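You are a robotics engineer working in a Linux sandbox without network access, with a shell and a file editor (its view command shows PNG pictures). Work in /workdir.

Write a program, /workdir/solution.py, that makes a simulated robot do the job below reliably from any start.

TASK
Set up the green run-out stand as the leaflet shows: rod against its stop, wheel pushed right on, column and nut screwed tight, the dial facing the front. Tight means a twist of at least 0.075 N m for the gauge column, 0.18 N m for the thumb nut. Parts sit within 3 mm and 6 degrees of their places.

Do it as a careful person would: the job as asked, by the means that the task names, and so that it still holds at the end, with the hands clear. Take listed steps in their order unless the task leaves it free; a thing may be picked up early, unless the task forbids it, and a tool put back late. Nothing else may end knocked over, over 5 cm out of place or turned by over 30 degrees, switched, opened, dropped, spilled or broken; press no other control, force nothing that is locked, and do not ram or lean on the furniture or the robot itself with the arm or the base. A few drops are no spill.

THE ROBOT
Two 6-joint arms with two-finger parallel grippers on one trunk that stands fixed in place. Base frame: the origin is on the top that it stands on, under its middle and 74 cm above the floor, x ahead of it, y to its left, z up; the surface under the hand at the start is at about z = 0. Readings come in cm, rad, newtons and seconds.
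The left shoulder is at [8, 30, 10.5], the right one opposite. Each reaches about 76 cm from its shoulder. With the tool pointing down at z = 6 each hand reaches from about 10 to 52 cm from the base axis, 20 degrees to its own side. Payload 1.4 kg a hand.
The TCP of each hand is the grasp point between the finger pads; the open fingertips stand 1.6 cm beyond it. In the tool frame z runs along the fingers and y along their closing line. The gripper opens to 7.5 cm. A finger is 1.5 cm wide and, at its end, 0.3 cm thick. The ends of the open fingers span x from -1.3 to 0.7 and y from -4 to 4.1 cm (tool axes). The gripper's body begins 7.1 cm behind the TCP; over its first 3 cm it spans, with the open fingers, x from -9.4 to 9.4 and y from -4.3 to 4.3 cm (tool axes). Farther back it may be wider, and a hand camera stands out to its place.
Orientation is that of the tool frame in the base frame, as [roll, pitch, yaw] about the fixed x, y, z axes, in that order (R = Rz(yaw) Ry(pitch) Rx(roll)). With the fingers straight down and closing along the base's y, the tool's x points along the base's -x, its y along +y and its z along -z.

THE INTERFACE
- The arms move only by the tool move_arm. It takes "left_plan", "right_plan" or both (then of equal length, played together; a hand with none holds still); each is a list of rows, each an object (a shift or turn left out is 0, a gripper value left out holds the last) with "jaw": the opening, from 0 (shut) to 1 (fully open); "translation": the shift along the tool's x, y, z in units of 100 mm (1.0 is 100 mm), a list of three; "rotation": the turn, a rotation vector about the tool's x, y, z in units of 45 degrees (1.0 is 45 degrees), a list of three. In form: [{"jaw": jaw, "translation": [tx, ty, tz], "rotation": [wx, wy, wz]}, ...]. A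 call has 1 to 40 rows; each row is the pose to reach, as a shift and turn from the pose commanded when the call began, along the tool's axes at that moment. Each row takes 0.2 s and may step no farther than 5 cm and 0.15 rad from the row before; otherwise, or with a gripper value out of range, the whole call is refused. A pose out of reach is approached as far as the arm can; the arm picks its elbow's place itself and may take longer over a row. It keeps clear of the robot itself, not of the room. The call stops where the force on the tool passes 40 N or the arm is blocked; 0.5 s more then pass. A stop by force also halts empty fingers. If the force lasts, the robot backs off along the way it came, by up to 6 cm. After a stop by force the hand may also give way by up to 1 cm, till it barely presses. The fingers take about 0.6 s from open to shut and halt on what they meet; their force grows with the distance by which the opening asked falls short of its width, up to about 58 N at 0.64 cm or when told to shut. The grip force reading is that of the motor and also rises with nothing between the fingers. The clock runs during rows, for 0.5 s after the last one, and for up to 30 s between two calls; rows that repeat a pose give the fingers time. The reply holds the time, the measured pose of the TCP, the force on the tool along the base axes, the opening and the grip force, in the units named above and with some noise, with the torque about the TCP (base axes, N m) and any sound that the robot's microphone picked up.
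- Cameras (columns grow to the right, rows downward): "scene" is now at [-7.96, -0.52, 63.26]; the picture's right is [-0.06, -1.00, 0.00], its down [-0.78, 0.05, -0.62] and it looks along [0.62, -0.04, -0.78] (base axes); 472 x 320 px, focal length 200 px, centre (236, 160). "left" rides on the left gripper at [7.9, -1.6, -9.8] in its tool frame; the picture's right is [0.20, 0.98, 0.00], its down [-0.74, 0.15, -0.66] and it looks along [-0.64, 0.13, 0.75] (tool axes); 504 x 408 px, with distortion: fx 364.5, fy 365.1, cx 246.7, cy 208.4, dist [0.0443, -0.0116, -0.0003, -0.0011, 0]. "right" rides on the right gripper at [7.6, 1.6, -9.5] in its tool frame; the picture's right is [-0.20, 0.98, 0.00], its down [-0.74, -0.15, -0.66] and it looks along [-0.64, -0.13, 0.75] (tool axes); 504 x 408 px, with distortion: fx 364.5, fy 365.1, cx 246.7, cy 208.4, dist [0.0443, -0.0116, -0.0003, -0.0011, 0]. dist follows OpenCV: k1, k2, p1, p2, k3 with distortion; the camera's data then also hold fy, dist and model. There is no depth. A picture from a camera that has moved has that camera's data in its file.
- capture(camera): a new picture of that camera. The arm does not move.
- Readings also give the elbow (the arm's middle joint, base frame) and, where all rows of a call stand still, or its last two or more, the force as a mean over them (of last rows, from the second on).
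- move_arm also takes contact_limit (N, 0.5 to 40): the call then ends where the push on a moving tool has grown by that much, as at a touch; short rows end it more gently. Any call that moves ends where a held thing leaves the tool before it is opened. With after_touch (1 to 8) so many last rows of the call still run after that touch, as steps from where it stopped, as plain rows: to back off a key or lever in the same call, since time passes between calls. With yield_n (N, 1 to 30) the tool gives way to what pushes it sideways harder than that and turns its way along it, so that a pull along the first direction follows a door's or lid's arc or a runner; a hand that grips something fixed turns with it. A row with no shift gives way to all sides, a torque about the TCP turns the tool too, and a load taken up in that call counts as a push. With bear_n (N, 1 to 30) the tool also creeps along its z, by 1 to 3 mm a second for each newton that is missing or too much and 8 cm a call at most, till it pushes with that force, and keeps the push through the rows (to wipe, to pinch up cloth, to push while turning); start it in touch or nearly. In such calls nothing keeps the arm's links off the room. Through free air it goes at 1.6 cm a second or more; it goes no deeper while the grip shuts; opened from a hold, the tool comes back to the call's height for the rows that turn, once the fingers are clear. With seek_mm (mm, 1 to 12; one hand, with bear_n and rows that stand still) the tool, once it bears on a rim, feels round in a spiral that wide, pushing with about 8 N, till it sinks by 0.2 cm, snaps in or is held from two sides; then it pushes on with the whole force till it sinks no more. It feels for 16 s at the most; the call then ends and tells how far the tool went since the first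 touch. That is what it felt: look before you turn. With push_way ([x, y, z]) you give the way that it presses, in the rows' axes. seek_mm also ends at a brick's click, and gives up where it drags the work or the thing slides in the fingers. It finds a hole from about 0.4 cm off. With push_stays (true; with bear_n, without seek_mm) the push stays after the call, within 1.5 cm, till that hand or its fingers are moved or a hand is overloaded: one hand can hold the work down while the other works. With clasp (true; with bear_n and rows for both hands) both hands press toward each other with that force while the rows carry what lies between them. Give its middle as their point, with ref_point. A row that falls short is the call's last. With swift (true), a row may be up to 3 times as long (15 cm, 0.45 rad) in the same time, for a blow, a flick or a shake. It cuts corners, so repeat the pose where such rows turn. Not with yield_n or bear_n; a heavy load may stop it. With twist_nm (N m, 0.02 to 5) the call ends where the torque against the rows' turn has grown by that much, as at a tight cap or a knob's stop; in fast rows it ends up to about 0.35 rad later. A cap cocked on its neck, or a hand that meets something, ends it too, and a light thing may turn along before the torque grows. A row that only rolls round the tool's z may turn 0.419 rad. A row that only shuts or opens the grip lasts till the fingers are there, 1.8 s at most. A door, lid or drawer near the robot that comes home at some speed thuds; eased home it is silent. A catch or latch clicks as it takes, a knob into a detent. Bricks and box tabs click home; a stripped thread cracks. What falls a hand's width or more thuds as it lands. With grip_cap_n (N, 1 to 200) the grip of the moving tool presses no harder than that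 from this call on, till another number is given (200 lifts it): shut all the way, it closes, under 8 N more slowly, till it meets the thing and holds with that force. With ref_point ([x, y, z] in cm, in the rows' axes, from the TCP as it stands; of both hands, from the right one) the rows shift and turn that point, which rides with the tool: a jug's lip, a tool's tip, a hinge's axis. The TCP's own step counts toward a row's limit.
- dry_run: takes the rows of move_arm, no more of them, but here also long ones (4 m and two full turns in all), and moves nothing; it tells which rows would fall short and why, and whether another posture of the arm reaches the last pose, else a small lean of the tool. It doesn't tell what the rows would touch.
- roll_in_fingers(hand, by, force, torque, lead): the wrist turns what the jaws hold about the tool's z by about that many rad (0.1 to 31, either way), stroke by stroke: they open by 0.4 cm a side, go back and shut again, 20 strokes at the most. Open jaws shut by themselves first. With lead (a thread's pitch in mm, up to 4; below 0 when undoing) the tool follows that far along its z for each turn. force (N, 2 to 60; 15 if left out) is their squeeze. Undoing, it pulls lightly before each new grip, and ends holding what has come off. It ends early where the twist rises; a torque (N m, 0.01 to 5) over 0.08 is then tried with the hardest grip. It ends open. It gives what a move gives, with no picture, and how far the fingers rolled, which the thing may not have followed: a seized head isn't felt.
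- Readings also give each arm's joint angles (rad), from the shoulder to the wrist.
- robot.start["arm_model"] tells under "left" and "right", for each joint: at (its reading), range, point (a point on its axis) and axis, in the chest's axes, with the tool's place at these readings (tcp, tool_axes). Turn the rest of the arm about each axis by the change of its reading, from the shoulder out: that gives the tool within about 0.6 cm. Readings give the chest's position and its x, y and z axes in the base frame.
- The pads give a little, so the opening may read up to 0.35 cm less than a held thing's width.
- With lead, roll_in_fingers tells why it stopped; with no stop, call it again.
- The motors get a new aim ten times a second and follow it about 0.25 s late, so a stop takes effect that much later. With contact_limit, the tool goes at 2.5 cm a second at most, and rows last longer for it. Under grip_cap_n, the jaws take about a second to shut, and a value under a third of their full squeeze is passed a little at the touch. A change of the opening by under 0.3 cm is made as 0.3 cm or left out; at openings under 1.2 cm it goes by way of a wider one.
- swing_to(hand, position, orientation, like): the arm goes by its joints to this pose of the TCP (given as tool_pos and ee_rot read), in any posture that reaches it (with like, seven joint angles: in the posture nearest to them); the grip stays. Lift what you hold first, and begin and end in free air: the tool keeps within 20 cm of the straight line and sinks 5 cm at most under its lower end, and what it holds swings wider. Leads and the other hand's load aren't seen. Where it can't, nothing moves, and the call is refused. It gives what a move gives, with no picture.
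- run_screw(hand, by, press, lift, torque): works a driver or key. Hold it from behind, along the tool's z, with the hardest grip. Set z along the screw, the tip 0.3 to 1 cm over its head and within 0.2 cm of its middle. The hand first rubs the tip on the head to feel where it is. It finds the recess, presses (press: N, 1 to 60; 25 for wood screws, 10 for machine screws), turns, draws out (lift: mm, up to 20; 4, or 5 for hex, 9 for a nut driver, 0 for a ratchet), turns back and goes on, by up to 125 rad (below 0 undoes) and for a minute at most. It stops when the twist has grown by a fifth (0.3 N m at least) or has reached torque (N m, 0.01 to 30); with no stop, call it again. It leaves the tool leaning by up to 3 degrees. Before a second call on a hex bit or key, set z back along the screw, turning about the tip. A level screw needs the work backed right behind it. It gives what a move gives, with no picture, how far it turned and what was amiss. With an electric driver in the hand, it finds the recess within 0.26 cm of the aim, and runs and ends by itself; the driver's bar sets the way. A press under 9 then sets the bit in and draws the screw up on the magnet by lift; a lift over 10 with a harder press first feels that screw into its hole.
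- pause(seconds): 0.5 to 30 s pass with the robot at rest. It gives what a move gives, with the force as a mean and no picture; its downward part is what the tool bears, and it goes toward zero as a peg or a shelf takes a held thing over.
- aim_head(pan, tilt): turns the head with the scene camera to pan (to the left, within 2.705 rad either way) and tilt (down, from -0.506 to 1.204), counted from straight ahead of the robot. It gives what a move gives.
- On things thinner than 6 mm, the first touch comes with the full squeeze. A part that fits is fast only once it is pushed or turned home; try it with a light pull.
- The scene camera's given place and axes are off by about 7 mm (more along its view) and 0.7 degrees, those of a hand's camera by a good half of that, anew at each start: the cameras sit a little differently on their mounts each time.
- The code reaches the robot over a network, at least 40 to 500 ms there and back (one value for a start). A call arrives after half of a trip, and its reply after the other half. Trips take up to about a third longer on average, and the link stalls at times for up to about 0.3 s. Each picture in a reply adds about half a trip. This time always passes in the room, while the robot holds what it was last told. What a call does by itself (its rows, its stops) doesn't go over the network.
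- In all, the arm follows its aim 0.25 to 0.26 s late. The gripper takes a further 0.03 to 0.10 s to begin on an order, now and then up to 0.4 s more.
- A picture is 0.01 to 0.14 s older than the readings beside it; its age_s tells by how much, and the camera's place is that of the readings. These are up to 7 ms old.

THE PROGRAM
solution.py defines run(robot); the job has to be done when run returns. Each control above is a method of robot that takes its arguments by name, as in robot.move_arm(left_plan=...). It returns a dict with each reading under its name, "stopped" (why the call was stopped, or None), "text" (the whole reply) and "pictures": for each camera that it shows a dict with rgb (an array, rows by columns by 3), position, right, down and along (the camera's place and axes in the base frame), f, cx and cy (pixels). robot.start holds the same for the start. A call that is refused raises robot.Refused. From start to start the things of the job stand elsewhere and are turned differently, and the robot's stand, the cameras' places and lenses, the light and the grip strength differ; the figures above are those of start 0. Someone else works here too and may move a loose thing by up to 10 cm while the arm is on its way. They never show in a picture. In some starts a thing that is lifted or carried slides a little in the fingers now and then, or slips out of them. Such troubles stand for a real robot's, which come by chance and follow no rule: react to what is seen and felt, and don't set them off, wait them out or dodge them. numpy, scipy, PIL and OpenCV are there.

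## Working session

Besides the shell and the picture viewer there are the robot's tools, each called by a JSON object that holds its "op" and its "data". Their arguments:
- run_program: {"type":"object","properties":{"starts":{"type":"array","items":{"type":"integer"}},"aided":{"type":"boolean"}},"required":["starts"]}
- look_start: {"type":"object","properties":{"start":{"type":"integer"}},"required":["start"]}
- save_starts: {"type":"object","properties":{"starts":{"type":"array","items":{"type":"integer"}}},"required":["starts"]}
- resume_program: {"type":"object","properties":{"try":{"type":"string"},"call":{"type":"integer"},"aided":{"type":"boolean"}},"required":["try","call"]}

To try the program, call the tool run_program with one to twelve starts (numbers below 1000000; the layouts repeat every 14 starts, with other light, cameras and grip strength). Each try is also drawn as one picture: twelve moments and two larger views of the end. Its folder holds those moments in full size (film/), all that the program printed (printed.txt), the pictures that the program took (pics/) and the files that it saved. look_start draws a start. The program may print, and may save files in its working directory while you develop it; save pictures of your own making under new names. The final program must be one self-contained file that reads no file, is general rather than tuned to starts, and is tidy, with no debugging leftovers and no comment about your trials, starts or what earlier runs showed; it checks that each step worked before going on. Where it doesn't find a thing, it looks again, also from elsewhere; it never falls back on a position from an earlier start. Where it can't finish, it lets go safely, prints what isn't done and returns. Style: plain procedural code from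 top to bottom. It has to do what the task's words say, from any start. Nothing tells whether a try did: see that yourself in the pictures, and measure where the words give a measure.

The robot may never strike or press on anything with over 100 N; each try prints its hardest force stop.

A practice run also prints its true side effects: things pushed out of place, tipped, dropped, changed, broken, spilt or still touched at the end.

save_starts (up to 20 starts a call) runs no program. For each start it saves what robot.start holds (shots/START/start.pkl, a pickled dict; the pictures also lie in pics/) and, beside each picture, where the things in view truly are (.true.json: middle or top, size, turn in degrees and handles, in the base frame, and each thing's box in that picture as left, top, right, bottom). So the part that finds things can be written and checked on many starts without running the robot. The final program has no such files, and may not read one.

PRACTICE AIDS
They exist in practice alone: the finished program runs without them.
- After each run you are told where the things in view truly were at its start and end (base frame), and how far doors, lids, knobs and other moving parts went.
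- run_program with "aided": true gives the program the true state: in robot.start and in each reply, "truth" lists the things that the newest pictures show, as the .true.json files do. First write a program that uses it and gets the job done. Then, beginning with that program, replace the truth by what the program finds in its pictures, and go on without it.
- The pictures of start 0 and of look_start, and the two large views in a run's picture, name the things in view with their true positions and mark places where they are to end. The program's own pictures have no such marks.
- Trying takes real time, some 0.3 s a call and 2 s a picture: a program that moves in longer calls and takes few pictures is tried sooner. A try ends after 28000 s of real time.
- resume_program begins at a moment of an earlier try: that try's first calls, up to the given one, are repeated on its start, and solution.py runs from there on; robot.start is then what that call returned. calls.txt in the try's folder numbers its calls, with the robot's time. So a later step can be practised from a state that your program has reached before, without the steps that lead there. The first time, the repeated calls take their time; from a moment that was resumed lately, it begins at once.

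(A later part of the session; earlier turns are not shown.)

View /workdir/tmp/a.png

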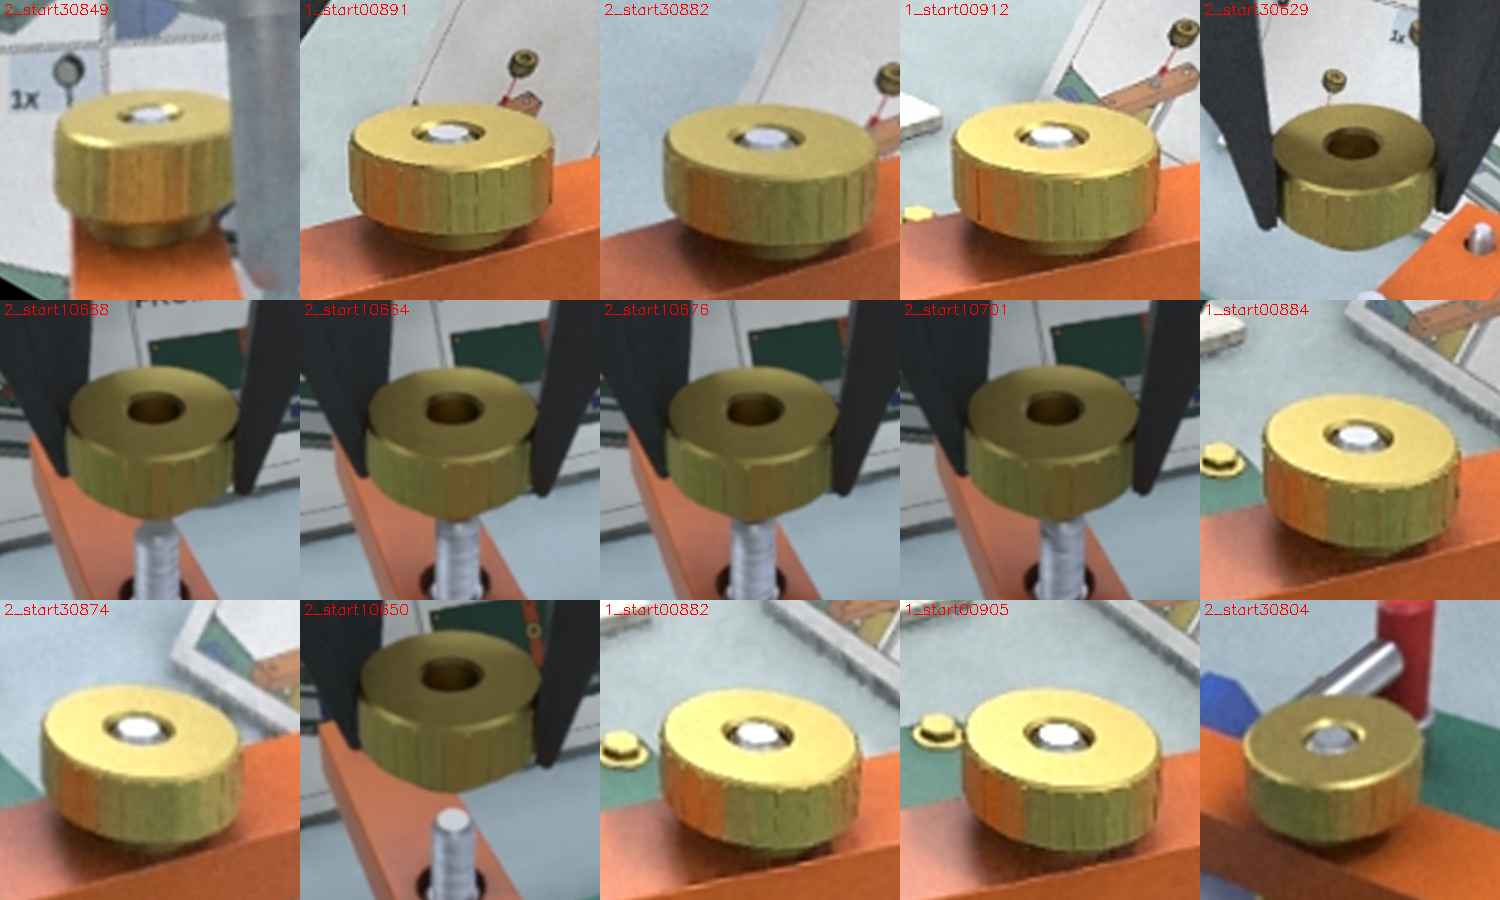

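```bash
cd /workdir && ls && wc -l src/*.py && cat src/s1*.py src/s2*.py src/s3*.py
```

```text
build.py
dev
lib.py
pics
runs
shots
solution.py
src
start0
tmp
  175 src/s1_frames.py
  180 src/s2_shapes.py
   91 src/s3_parts.py
  177 src/s4_vision.py
  233 src/s5_motion.py
  215 src/s6_calibrate.py
  157 src/s7_find.py
  231 src/s8a_plan.py
  363 src/s8b_handle.py
  138 src/s9_main.py
 1960 total
"""Set up the run-out stand as its leaflet shows.

The hand cameras find the stand, and the stand then serves as the target that
calibrates both arms. Every part is found by matching its edges, picked up, measured
in the hand, steered onto its seat under both cameras and checked there.

Lengths are in cm. Poses are 4 x 4 matrices in the stand's frame: the origin is on
the table under the middle of the steel plate, x runs to the back, y to the left.
"""
import cv2
import numpy as np
from scipy.spatial import ConvexHull
from scipy.spatial.transform import Rotation

cv2.setNumThreads(1)
X, Y, Z = np.eye(3)
SAME = np.eye(4)
SIDE = {"left": 1.0, "right": -1.0}
OTHER = {"left": "right", "right": "left"}
RANDOM = np.random.default_rng(0)


class Trouble(Exception):
    """A step did not go as planned."""


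# ---------------------------------------------------------------- poses

def frame(axes=np.eye(3), place=(0, 0, 0)):
    axes, place = np.asarray(axes, float), np.asarray(place, float)
    pose = np.zeros(np.broadcast_shapes(axes.shape[:-2], place.shape[:-1]) + (4, 4))
    pose[..., :3, :3], pose[..., :3, 3], pose[..., 3, 3] = axes, place, 1
    return pose


def at(x, y, z=0):
    return frame(place=np.stack(np.broadcast_arrays(x, y, z), -1))


def turn(axis, angle):
    """The turn about a unit axis, for one angle or many."""
    angle = np.asarray(angle, float)[..., None, None]
    x, y, z = axis
    cross = np.array([[0, -z, y], [z, 0, -x], [-y, x, 0]])
    return frame(np.eye(3) + np.sin(angle) * cross + (1 - np.cos(angle)) * (cross @ cross))


def inv(pose):
    axes = np.swapaxes(pose[..., :3, :3], -1, -2)
    return frame(axes, -(axes @ pose[..., :3, 3:])[..., 0])


def apply(pose, points):
    points = np.asarray(points)
    place = pose[..., None, :3, 3] if pose.ndim > 2 and points.ndim > 1 else pose[..., :3, 3]
    return points @ np.swapaxes(pose[..., :3, :3], -1, -2) + place


def twist(step):
    """The pose that shifts by step[:3] and turns by the rotation vector step[3:]."""
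    step = np.asarray(step, float)
    return frame(Rotation.from_rotvec(step[..., 3:6]).as_matrix(), step[..., :3])


def untwist(pose):
    return np.concatenate([pose[..., :3, 3], Rotation.from_matrix(pose[..., :3, :3]).as_rotvec()], -1)


def length(vectors):
    return np.linalg.norm(vectors, axis=-1)


def unit(vectors):
    return vectors / np.maximum(length(vectors), 1e-12)[..., None]


def grid(*axes):
    return np.stack(np.meshgrid(*axes, indexing="ij"), -1).reshape(-1, len(axes))


def around(count):
    return np.arange(count) * 2 * np.pi / count


def between(start, end, count):
    """Poses on the straight way from start to end, the end included."""
    share = np.arange(1, count + 1)[:, None] / count
    return start @ twist(share * untwist(inv(start) @ end))


# ---------------------------------------------------------------- the arms' joints

LOW = np.array([-2.583, -1.536, 0.39, -1.536, 0.035, -2.059])
HIGH = np.array([3.019, 2.059, 3.054, 1.536, 3.107, 2.059])
UPPER_ARM, FOREARM, WRIST, TOOL = 26.4, (-6, 0, 24.5), 7.4, (4.4, 0, 16.63)
FLEX = np.array([0, 0.0009, 0.0009, 0.01, 0.015, 0])  # in rad per N m
DOWN = frame(np.diag([-1.0, 1, -1]))

ARM = {}  # for each hand: its calibration, its last readings and what it holds


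def chain(hand, q):
    """The frames of the links and of the tool, seen from the arm's foot."""
    side = SIDE[hand]
    links = [at(0, 0, 10.5) @ turn(Z, -side * q[..., 0])]
    for offset, axis, angle in (((2, 0, 0), Y, q[..., 1]), ((0, 0, UPPER_ARM), Y, q[..., 2]),
                                (FOREARM, Y, q[..., 3]), ((0, 0, WRIST), X, side * (np.pi / 2 - q[..., 4])),
                                ((0, 0, 0), Z, -side * q[..., 5])):
        links.append(links[-1] @ at(*offset) @ turn(axis, angle))
    return links + [links[-1] @ at(*TOOL)]


def solve(hand, pose):
    """The joint angles for a tool pose seen from the arm's foot; a straight elbow if it is too far."""
    side = SIDE[hand]
    wrist = pose[..., :3, 3] - pose[..., :3, :3] @ np.array(TOOL) - (0, 0, 10.5)
    swing = np.arctan2(wrist[..., 1], wrist[..., 0])
    local = turn(Z, -swing) @ pose
    pitch = np.arctan2(local[..., 0, 2], local[..., 2, 2]) % (2 * np.pi)
    lean = -np.arcsin(np.clip(local[..., 1, 2], -1, 1))
    rest = turn(X, -lean) @ turn(Y, -pitch) @ local
    out = length(wrist[..., :2]) - 2 - WRIST * np.sin(pitch)
    up = wrist[..., 2] - WRIST * np.cos(pitch)
    first, second = UPPER_ARM, length(FOREARM)
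    bend = np.arccos(np.clip((out ** 2 + up ** 2 - first ** 2 - second ** 2) / (2 * first * second), -1, 1))
    shoulder = np.arctan2(out, up) - np.arctan2(second * np.sin(bend), first + second * np.cos(bend))
    elbow = bend + np.arctan2(-FOREARM[0], FOREARM[2])
    return np.stack([-side * swing, shoulder, elbow, pitch - shoulder - elbow, np.pi / 2 - side * lean,
                     -side * np.arctan2(rest[..., 1, 0], rest[..., 0, 0])], -1)


def foot(hand):
    return at(6, 30 * SIDE[hand])


def sag(q):
    """How far the joints give under the arm's weight without their readings showing it."""
    shoulder, elbow, pitch = np.moveaxis(np.cumsum(q[..., 1:4], -1), -1, 0)
    wrist = (0.85 + 0.44 * np.sin(q[..., 4])) * np.sin(pitch)
    forearm = wrist + 4.3 * np.sin(elbow) - 1.35 * np.cos(elbow)
    torques = [0 * wrist, forearm + 7.6 * np.sin(shoulder), forearm, wrist, -0.5 * np.cos(pitch) * np.cos(q[..., 4]), 0 * wrist]
    return np.stack(torques, -1) * FLEX


def tool_at(hand, q):
    """Where the tool truly is when the joints read q."""
    arm = ARM[hand]
    return arm["foot"] @ chain(hand, q + arm["offset"] + sag(q))[-1] @ arm["tip"]


def joints_for(hand, pose):
    """What the joints read when the tool truly is at a pose."""
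    arm = ARM[hand]
    q = solve(hand, inv(arm["foot"]) @ pose @ inv(arm["tip"])) - arm["offset"]
    return q - sag(q)


def true_joints(hand, q):
    """How the arm stands on its true base when the joints read q."""
    arm = ARM[hand]
    return solve(hand, inv(arm["base"]) @ tool_at(hand, q) @ inv(arm["tip"]))


def leeway(hand, q):
    """How far the joints are from the nearest limit, as read and in truth, and the wrist from over the foot."""
    both = np.array([q, true_joints(hand, q)])
    shoulder, elbow, pitch = np.moveaxis(np.cumsum(both[..., 1:4], -1), -1, 0)
    out = 2 + UPPER_ARM * np.sin(shoulder) + FOREARM[2] * np.sin(elbow) + FOREARM[0] * np.cos(elbow) + WRIST * np.sin(pitch)
    return np.minimum(np.minimum(both - LOW, HIGH - both).min(-1), (out - 8) / 40).min(0)


def tool(hand):
    return tool_at(hand, ARM[hand]["q"])


# ---------------------------------------------------------------- shapes
# A shape holds points on its edges with their directions, cones whose outlines
# depend on the viewpoint, and convex solids that hide things and are in the way.

def shape(points=(), directions=(), faces=np.zeros(6), cones=(), solids=(), pose=SAME):
    points = apply(pose, np.reshape(points, (-1, 3)))
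    planes, bounds = [], []
    for corners in (apply(pose, solid) for solid in solids):
        sides = ConvexHull(corners).equations
        sides = sides[np.unique(sides.round(4) + 0, axis=0, return_index=True)[1]]
        planes.append(np.resize(sides, (20, 4)))
        middle = (corners.min(0) + corners.max(0)) / 2
        bounds.append([*middle, length(corners - middle).max()])
    cones = [[*apply(pose, z0 * Z), *apply(pose, z1 * Z), r0, r1] for r0, z0, r1, z1 in cones]
    return {"points": points, "directions": np.reshape(directions, (-1, 3)) @ pose[:3, :3].T,
            "faces": np.tile(faces, (len(points), 1)), "cones": np.reshape(cones, (-1, 8)),
            "planes": np.reshape(planes, (-1, 20, 4)), "bounds": np.reshape(bounds, (-1, 4))}


def join(*shapes):
    return {key: np.concatenate([each[key] for each in shapes]) for key in shapes[0]}


def solids(form, pose=SAME):
    """The solids of a shape that stands at a pose."""
    return {"planes": form["planes"] @ inv(pose),
            "bounds": np.c_[apply(pose, form["bounds"][:, :3]), form["bounds"][:, 3]]}


def line(start, end, step=0.3, faces=np.zeros(6)):
    """A straight edge. Given the normals of its two faces, it counts only as an outline."""
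    way = np.subtract(end, start)
    count = max(1, int(round(length(way), 1) / step + 0.01))
    return shape(start + np.outer((np.arange(count) + 0.5) / count, way), np.tile(unit(way), (count, 1)), faces)


def circle(radius, z, count):
    return apply(turn(Z, around(count)), (radius, 0, z))


def ring(radius, z, pose=SAME):
    count = int(np.clip(round(radius, 1) * 20 + 0.1, 12, 48))
    return shape(circle(radius, z, count), np.cross(Z, circle(1, 0, count)), pose=pose)


def lathe(profile, pose=SAME, smooth=()):
    """A turned body from (radius, z) pairs; those listed as smooth show no ring."""
    cones = [(*a, *b) for a, b in zip(profile, profile[1:]) if abs(a[1] - b[1]) > 1e-6]
    bodies = [np.r_[circle(0.98 * r0, z0, 16), circle(0.98 * r1, z1, 16)] for r0, z0, r1, z1 in cones
              if z1 - z0 > 1.1 * abs(r1 - r0)]
    rings = [ring(radius, z, pose) for i, (radius, z) in enumerate(profile) if i not in smooth]
    return join(shape(cones=cones, solids=bodies, pose=pose), *rings)


def prism(outline, z0, z1, pose=SAME, step=0.3, pieces=(slice(None),)):
    """An outline drawn out along z; pieces name the corners of its convex parts."""
    low, high = (apply(pose, [(*corner, z) for corner in outline]) for z in (z0, z1))
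    pairs = [*zip(low, np.roll(low, 1, 0)), *zip(high, np.roll(high, 1, 0)), *zip(low, high)]
    return join(shape(solids=[np.r_[low[i], high[i]] for i in pieces]), *[line(a, b, step) for a, b in pairs])


def box(x0, x1, y0, y1, z0, z1, pose=SAME, step=0.3):
    return prism([(x0, y0), (x1, y0), (x1, y1), (x0, y1)], z0, z1, pose, step)


def slab(x, half_x, half_y, height, chamfer):
    """A plate on the table with chamfered edges."""
    edges, corners = [], []
    for out, far, wide in ((X, half_x, half_y), (-X, half_x, half_y), (Y, half_y, half_x), (-Y, half_y, half_x)):
        along = np.cross(Z, out) * (wide - chamfer)
        for reach, z, faces in ((far - chamfer, height, np.r_[Z, out + Z]), (far, height - chamfer, np.r_[out + Z, out]),
                                (far, chamfer, np.r_[out, out - Z])):
            middle = x * X + reach * out + z * Z
            edges.append(line(middle - along, middle + along, 0.6, faces))
            corners += [middle - along, middle + along]
    return join(shape(solids=[corners]), *edges)


def edges(form, eye):
    """Edge points and directions of a shape seen from eye (in the shape's frame), outlines included."""
    points, directions = [form["points"]], [form["directions"]]
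    for cone in form["cones"]:
        low, high, (r0, r1) = cone[:3], cone[3:6], cone[6:]
        height, axis = length(high - low), unit(high - low)
        level = (eye - low) @ axis
        out = eye - low - level * axis
        near = np.clip((r0 + (r1 - r0) * level / height) / max(length(out), 1e-6), -1, 1)
        count = max(1, int(round(height, 1) / 0.25 + 0.01))
        for side in (1, -1):
            radial = near * unit(out) + side * np.sqrt(1 - near ** 2) * np.cross(axis, unit(out))
            start, end = low + r0 * radial, high + r1 * radial
            points.append(start + np.outer((np.arange(count) + 0.5) / count, end - start))
            directions.append(np.tile(unit(end - start), (count, 1)))
    return np.concatenate(points), np.concatenate(directions)


def hidden(bodies, eye, points, slack=0.1):
    """Which points lie behind more than a sliver of any solid."""
    ways, far = unit(points - eye), length(points - eye)
    centres, radii = bodies["bounds"][:, :3] - eye, bodies["bounds"][:, 3]
    along = ways @ centres.T
    ray, body = np.nonzero(((centres ** 2).sum(1) - along ** 2 < radii ** 2) & (along - radii < far[:, None]))
    outside = (bodies["planes"] @ np.r_[eye, 1])[body]
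    rate = np.einsum("nkj,nj->nk", bodies["planes"][body, :, :3], ways[ray])
    cross = -outside / np.where(np.abs(rate) < 1e-7, 1e-7, rate)
    enter = np.where(rate <= -1e-7, cross, 0).max(1, initial=0)
    leave = np.where(rate > -1e-7, cross, 1e9).min(1, initial=1e9)
    result = np.zeros(len(points), bool)
    result[ray[np.minimum(leave, far[ray]) - enter > slack]] = True
    return result


def gaps(bodies, points, radii, most=3.0):
    """For each ball, the distance to the nearest solid, counted up to most."""
    flat, sizes = points.reshape(-1, 3), np.broadcast_to(radii, points.shape[:-1]).ravel()
    result, squares = np.full(len(flat), most), (flat ** 2).sum(1)
    low, high = flat.min(0) - sizes.max() - most, flat.max(0) + sizes.max() + most
    for planes, (*centre, radius) in zip(bodies["planes"], bodies["bounds"]):
        if length(np.clip(centre, low, high) - centre) < radius:
            near = np.nonzero(squares - 2 * flat @ centre + np.dot(centre, centre) < (sizes + radius + most) ** 2)[0]
            distance = (planes[:, :3] @ flat[near].T + planes[:, 3:]).max(0) - sizes[near]
            result[near] = np.minimum(result[near], distance)
    return result.reshape(points.shape[:-1])


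# ---------------------------------------------------------------- the robot's body

OPEN, NARROW = 7.5, 0.6
# Sections of a finger: z, from x, to x, thickness.
FINGER = np.array([(1.6, -0.45, 0.59, 0.28), (0.16, -1.75, 0.6, 0.53), (-1.2, -2.97, 0.61, 0.76),
                   (-3.3, -5, 0.63, 1.65), (-5.2, -9.4, 0.7, 2.4), (-7.1, -9.4, 0.95, 2.4)])
FINGER_SOLID = shape(solids=[[(x, y, z) for z, x0, x1, thick in FINGER[i:i + 2] for x in (x0 - 0.1, x1 + 0.05)
                              for y in (-0.03, thick + 0.08)] for i in range(5)])
MIRROR = frame(np.diag([1.0, -1, 1]))
BALL_SIDES = unit(ConvexHull([np.roll((0, a, b * 1.618), k) for a in (1, -1) for b in (1, -1)
                              for k in range(3)]).equations[:, :3])
# Balls (x, y, z, radius) in the frames of the links; the last ones, in the left tool's frame.
LINK_BALLS = {0: [(0, 0, -8, 3.8), (1, 0, -1, 5)],
              1: [(0, 0, z, 4.3) for z in (5, 10.5, 16, 21.5)],
              2: [(0, 0, 0, 5.2)] + [(-6, 0, z, 3.8) for z in (2, 7, 12, 16.5, 21, 24.5)],
              3: [(-2, 0, 3.7, 3.8), (-3, 0, 7.4, 3.8), (1, 0, 7.4, 3.8)],
              6: [(-4.4, 0, -12.5, 3.5), (0.5, 0, -11.5, 1.6), (3, -0.6, -12, 1.4), (5.5, -1.2, -12, 1.4)]
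              + [(x, y, -9, 2.1) for x in (-7.5, -4.4, -1.2) for y in (-3.9, -1.3, 1.3, 3.9)]
              + [(x, y, z, 1.55) for x, z in ((9.4, -10), (7.8, -11.4)) for y in (-2.8, -0.7)]}
SHOULDER_BALLS, CAMERA_BALLS = 6, 4


def section_balls(z):
    x0, x1, thick = (np.interp(-z, -FINGER[:, 0], FINGER[:, i]) for i in (1, 2, 3))
    count = int((x1 - x0 - thick) / max(0.55, 0.75 * thick)) + 2
    return [(x, side * thick / 2, z, thick / 2) for x in np.linspace(x0 + thick / 2, x1 - thick / 2, count) for side in (1, -1)]


FINGER_BALLS = np.concatenate([section_balls(z) for z in (1.45, 0.95, 0.35, -0.35, -1.2, -2.1, -3.1, -4.2, -5.8)])


def finger_balls(opening):
    """Centres, in the tool's frame, of the balls that make up the fingers, for one opening or many."""
    return FINGER_BALLS[:, :3] + np.multiply.outer(opening, np.outer(np.sign(FINGER_BALLS[:, 1]), Y / 2))


def arm_balls(hand, q):
    """Centres and radii of the balls that make up an arm, without its fingers."""
    arm = ARM[hand]
    links = [arm["base"] @ link for link in chain(hand, true_joints(hand, q))]
    links[6] = links[6] @ arm["tip"] @ (SAME if hand == "left" else MIRROR)
    centres = [apply(links[i], np.array(balls)[:, :3]) for i, balls in LINK_BALLS.items()]
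    return np.concatenate(centres, -2), np.concatenate([np.array(balls)[:, 3] for balls in LINK_BALLS.values()])


def ball_solids(centres, radii):
    offsets = -centres @ BALL_SIDES.T - radii[:, None]
    return {"planes": np.dstack([np.broadcast_to(BALL_SIDES, (len(radii), 20, 3)), offsets]),
            "bounds": np.c_[centres, 1.26 * radii]}


def finger_solids(pose, opening):
    return join(*[solids(FINGER_SOLID, pose @ flip @ at(0, opening / 2)) for flip in (SAME, MIRROR)])


# ---------------------------------------------------------------- the things

PLATE = 2.2
DOWEL = [(0.29, PLATE), (0.29, PLATE + 0.8), (0.17, PLATE + 0.92)]
STAND_OUTLINE = join(slab(4, 9, 16.5, PLATE, 0.2),
                     *[line((3.4 * a, 10 * b, PLATE), (3.4 * b, -10 * a, PLATE), 0.4) for a in (1, -1) for b in (1, -1)])
STAND = join(STAND_OUTLINE,
             *[lathe(DOWEL, at(x, y), (1,)) for x in (-1.7, 1.7) for y in (-7, 7)],
             lathe([(1.02, PLATE), (1.02, PLATE + 1.53)], at(0, 13.35), (0,)),
             lathe([(0.36, PLATE), (0.36, PLATE + 1.12), (0.26, PLATE + 1.22)], at(7, 0), (1,)),
             lathe([(0.29, PLATE), (0.29, PLATE + 8.9), (0.17, PLATE + 9.1)], at(11.6, 0), (1,)),
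             *[join(ring(0.73, 2.25, at(x, y)), shape(solids=[np.r_[circle(0.6, PLATE, 6), circle(0.6, 2.8, 6)]], pose=at(x, y)))
               for x in (-3.9, 11.9) for y in (-15.4, 15.4)])
MAST = lathe([(5.8, 0), (5.8, 5), (4.2, 9), (4.2, 60)])
ARM_PLATE = box(-4, 4, -10.5, 10.5, 0, 0.3)
BEHIND_STAND = box(16, 45, -45, 45, 0, 28)  # kept clear until the leaflet has been found
UPRIGHT = turn(X, np.pi / 2)  # stands a drawing in x and y up into x and z
FLIP = turn(X, np.pi)


def vee(half, height, mouth, apex, thick, pose=SAME, foot=0.0):
    corners = [(half, foot), (half, height), (mouth, height), (0, apex), (-mouth, height), (-half, height), (-half, foot)]
    return prism(corners, -thick / 2, thick / 2, pose @ UPRIGHT, pieces=([0, 1, 2, 3, 6], [0, 3, 4, 5, 6]))


def frame_lines(y0, y1, v0, v1):
    """A rectangle on the leaflet's sloping face."""
    corners = apply(turn(Y, 0.524), [(0, y0, v0), (0, y1, v0), (0, y1, v1), (0, y0, v1)])
    return join(*[line(corners[i - 1], corners[i], 0.8) for i in range(4)])


def kind(form, colour, middle, skin, rests, step=0.3, twins=(), wobble=0.03, sure=0.5):
    """What is known of a kind of thing.

    Its colour is strongest at middle. The skin lists a colour, points that have it and the way they face.
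    Rests are the ways it can lie, step is how finely it is searched for, twins are poses that look alike,
    wobble is how far it may lean, and sure is the likeness that leaves no doubt.
    """
    points = np.concatenate([edges(form, 100 * eye)[0] for eye in np.eye(3) + 0.01])
    hull = points[np.unique((points / 0.5).round(), axis=0, return_index=True)[1]]
    rests = [at(0, 0, -apply(rest, points)[:, 2].min()) @ rest for rest in rests]
    return {"form": form, "hull": hull, "colour": colour, "middle": np.array(middle, float), "skin": skin,
            "rests": rests, "step": step, "twins": twins, "wobble": wobble, "sure": sure}


FACE = turn(Y, -np.pi / 2)  # from the dial's frame to one whose z leaves its face
VEE = kind(vee(2.8, 4.6, 1.8, 2.8, 2.6), "blue", (0, 0, 2),
           [("blue", grid([-2, -1, 1, 2], [-0.7, 0.7], [0.8, 2.4]), 0 * Z)],
           [SAME, UPRIGHT, turn(Y, np.pi / 2), FLIP], twins=[at(0, 0, 4.6) @ FLIP])
KIND = {
    "stand": {"form": STAND},
    "unknown": {"form": BEHIND_STAND},
    "leaflet": kind(join(shape(solids=[[(x, y, z) for x, z in ((0.2, 0), (15.4, 26.3), (19.3, 0)) for y in (-21, 21)]]),
                         frame_lines(-21, 21, 0.3, 30.3), frame_lines(-19.7, -10.5, 2.2, 7.2),
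                         frame_lines(-10.1, 10.1, 1.05, 27.3), frame_lines(-20.2, 20.2, 9.75, 18.55)),
                    "green", (2.35, -15.1, 4.07), [("green", apply(turn(Y, 0.524), grid([0], [-11.5, -13, -17, -18.5], [5.5, 6.5])), 0 * Z)],
                    [SAME], step=0.6, wobble=0.005),
    "cradle": kind(join(slab(0, 6, 10, 1, 0.2), vee(2.4, 3.3, 1.9, 1.4, 2.4, at(-3.2, -4), 1),
                        *[vee(1.03, 3.15, 0.85, 2.3, 1.2, at(3.5, y), 1) for y in (-7, 7)]),
                   "pale", (0, 0, 1), [("pale", grid([-4, 0], [0, 4, 8], [1]), 0 * Z)], [SAME], step=0.7,
                   twins=[turn(Z, np.pi)], wobble=0.005, sure=0.32),
    "board": kind(join(slab(0, 6.5, 4, 1, 0.2), lathe([(1.05, 1), (1.05, 2.6)], at(-4, 0)), ring(0.6, 2.6, at(-4, 0)),
                       lathe([(0.95, 1), (0.95, 5.6)], at(3.5, 0)), ring(0.45, 5.6, at(3.5, 0))),
                  "pale", (0, 0, 1), [("pale", grid([-5, 0, 5], [-2.7, 2.7], [1]), 0 * Z)], [SAME], step=0.5,
                  twins=[turn(Z, np.pi)], wobble=0.005),
    "vee": VEE,
    "second vee": VEE,
    "stop": kind(lathe([(0.49, 0), (0.49, 1.5), (0.79, 1.5), (0.79, 4.9), (0.63, 5.1)]), "red", (0, 0, 3.3),
                 [("red", grid([0], [0], [2, 2.6, 3.2, 3.8, 4.4]), 0 * Z)], [SAME, FLIP, UPRIGHT]),
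    "rod": kind(lathe([(0.6, 0), (0.6, 21.5), (0.4, 21.5), (0.4, 23.8), (0.2, 24)], smooth=(3,)), "black", (0, 0, 22.8),
                [("black", grid([0], [0], [22, 22.5, 23, 23.5]), 0 * Z)], [UPRIGHT], step=0.4, twins=[at(0, 0, 24) @ FLIP], wobble=0.005),
    "wheel": kind(join(lathe([(2, -0.9), (2, 0.9)]), *[ring(radius, z) for radius in (0.52, 0.9) for z in (-0.9, 0.9)]),
                  "black", (0, 0, 0), [("black", circle(1.5, 0, 10), 0 * Z)], [UPRIGHT, SAME]),
    "column": kind(join(lathe([(1.3, 0), (1.3, 2.18), (0.6, 2.18), (0.6, 8.2), (0.38, 8.33), (0.38, 10.2)]), ring(0.4, 0)),
                   "clutter", (0, 0, 1.5), [], [SAME, turn(X, 1.685)], step=0.35, sure=0.42),
    "sleeve": kind(join(lathe([(1.28, 0), (1.28, 5)]), ring(0.63, 0), ring(0.63, 5)), "yellow", (0, 0, 2.5),
                   [("yellow", np.r_[circle(0.9, 1, 5), circle(0.9, 4, 5)], 0 * Z)], [SAME, UPRIGHT]),
    "arm": kind(join(box(-8.1, 6, -1.1, 1.1, 0, 1.4, step=0.45), *[ring(radius, z, at(x, 0)) for z in (0, 1.4)
                                                          for x, radius in ((-7, 0.42), (0, 0.63), (4.6, 0.34))]),
                "orange", (-1.05, 0, 0.7), [("orange", grid([-7.8, -5, -3, 2, 3.5, 5.5], [-0.6, 0.6], [0.7]), 0 * Z)],
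                [SAME, UPRIGHT], step=0.4, twins=[at(-2.1, 0) @ turn(Z, np.pi)], wobble=0.012),
    "nut": kind(join(lathe([(1.4, 0), (1.4, 1.6)]), ring(0.43, 0), ring(0.43, 1.6)), "yellow", (0, 0, 0.8),
                [("yellow", circle(0.95, 0.8, 8), 0 * Z)], [SAME, UPRIGHT]),
    "dial": kind(join(lathe([(2.43, -1), (2.6, -0.83), (2.6, 0.88)], FACE), ring(2.66, 1.02, FACE), lathe([(0.28, 2.6), (0.28, 3.4)], smooth=(0,)),
                      lathe([(0.15, -7.45), (0.15, -5.9), (0.39, -5.7), (0.39, -3.2), (0.7, -3.2), (0.7, -2.55)], smooth=(0, 1))),
                 "black", (0, 0, 0), [("black", apply(FACE, circle(1.5, -1, 8)), X), ("not black", apply(FACE, circle(1.5, 1, 8)), -X)],
                 [FACE, inv(FACE), turn(X, 1.23), turn(X, -1.23)], twins=np.r_[turn(X, around(48)), turn(X, around(48)) @ turn(Z, np.pi)], wobble=0.3),
}
FIXTURES = ("leaflet", "cradle", "board")
HOMES = {"rod": ("cradle", at(3.5, 12, 3.2) @ UPRIGHT), "wheel": ("cradle", at(-3.2, -4, 4.2) @ UPRIGHT)}
WHERE = {}  # the last known pose of every thing
```

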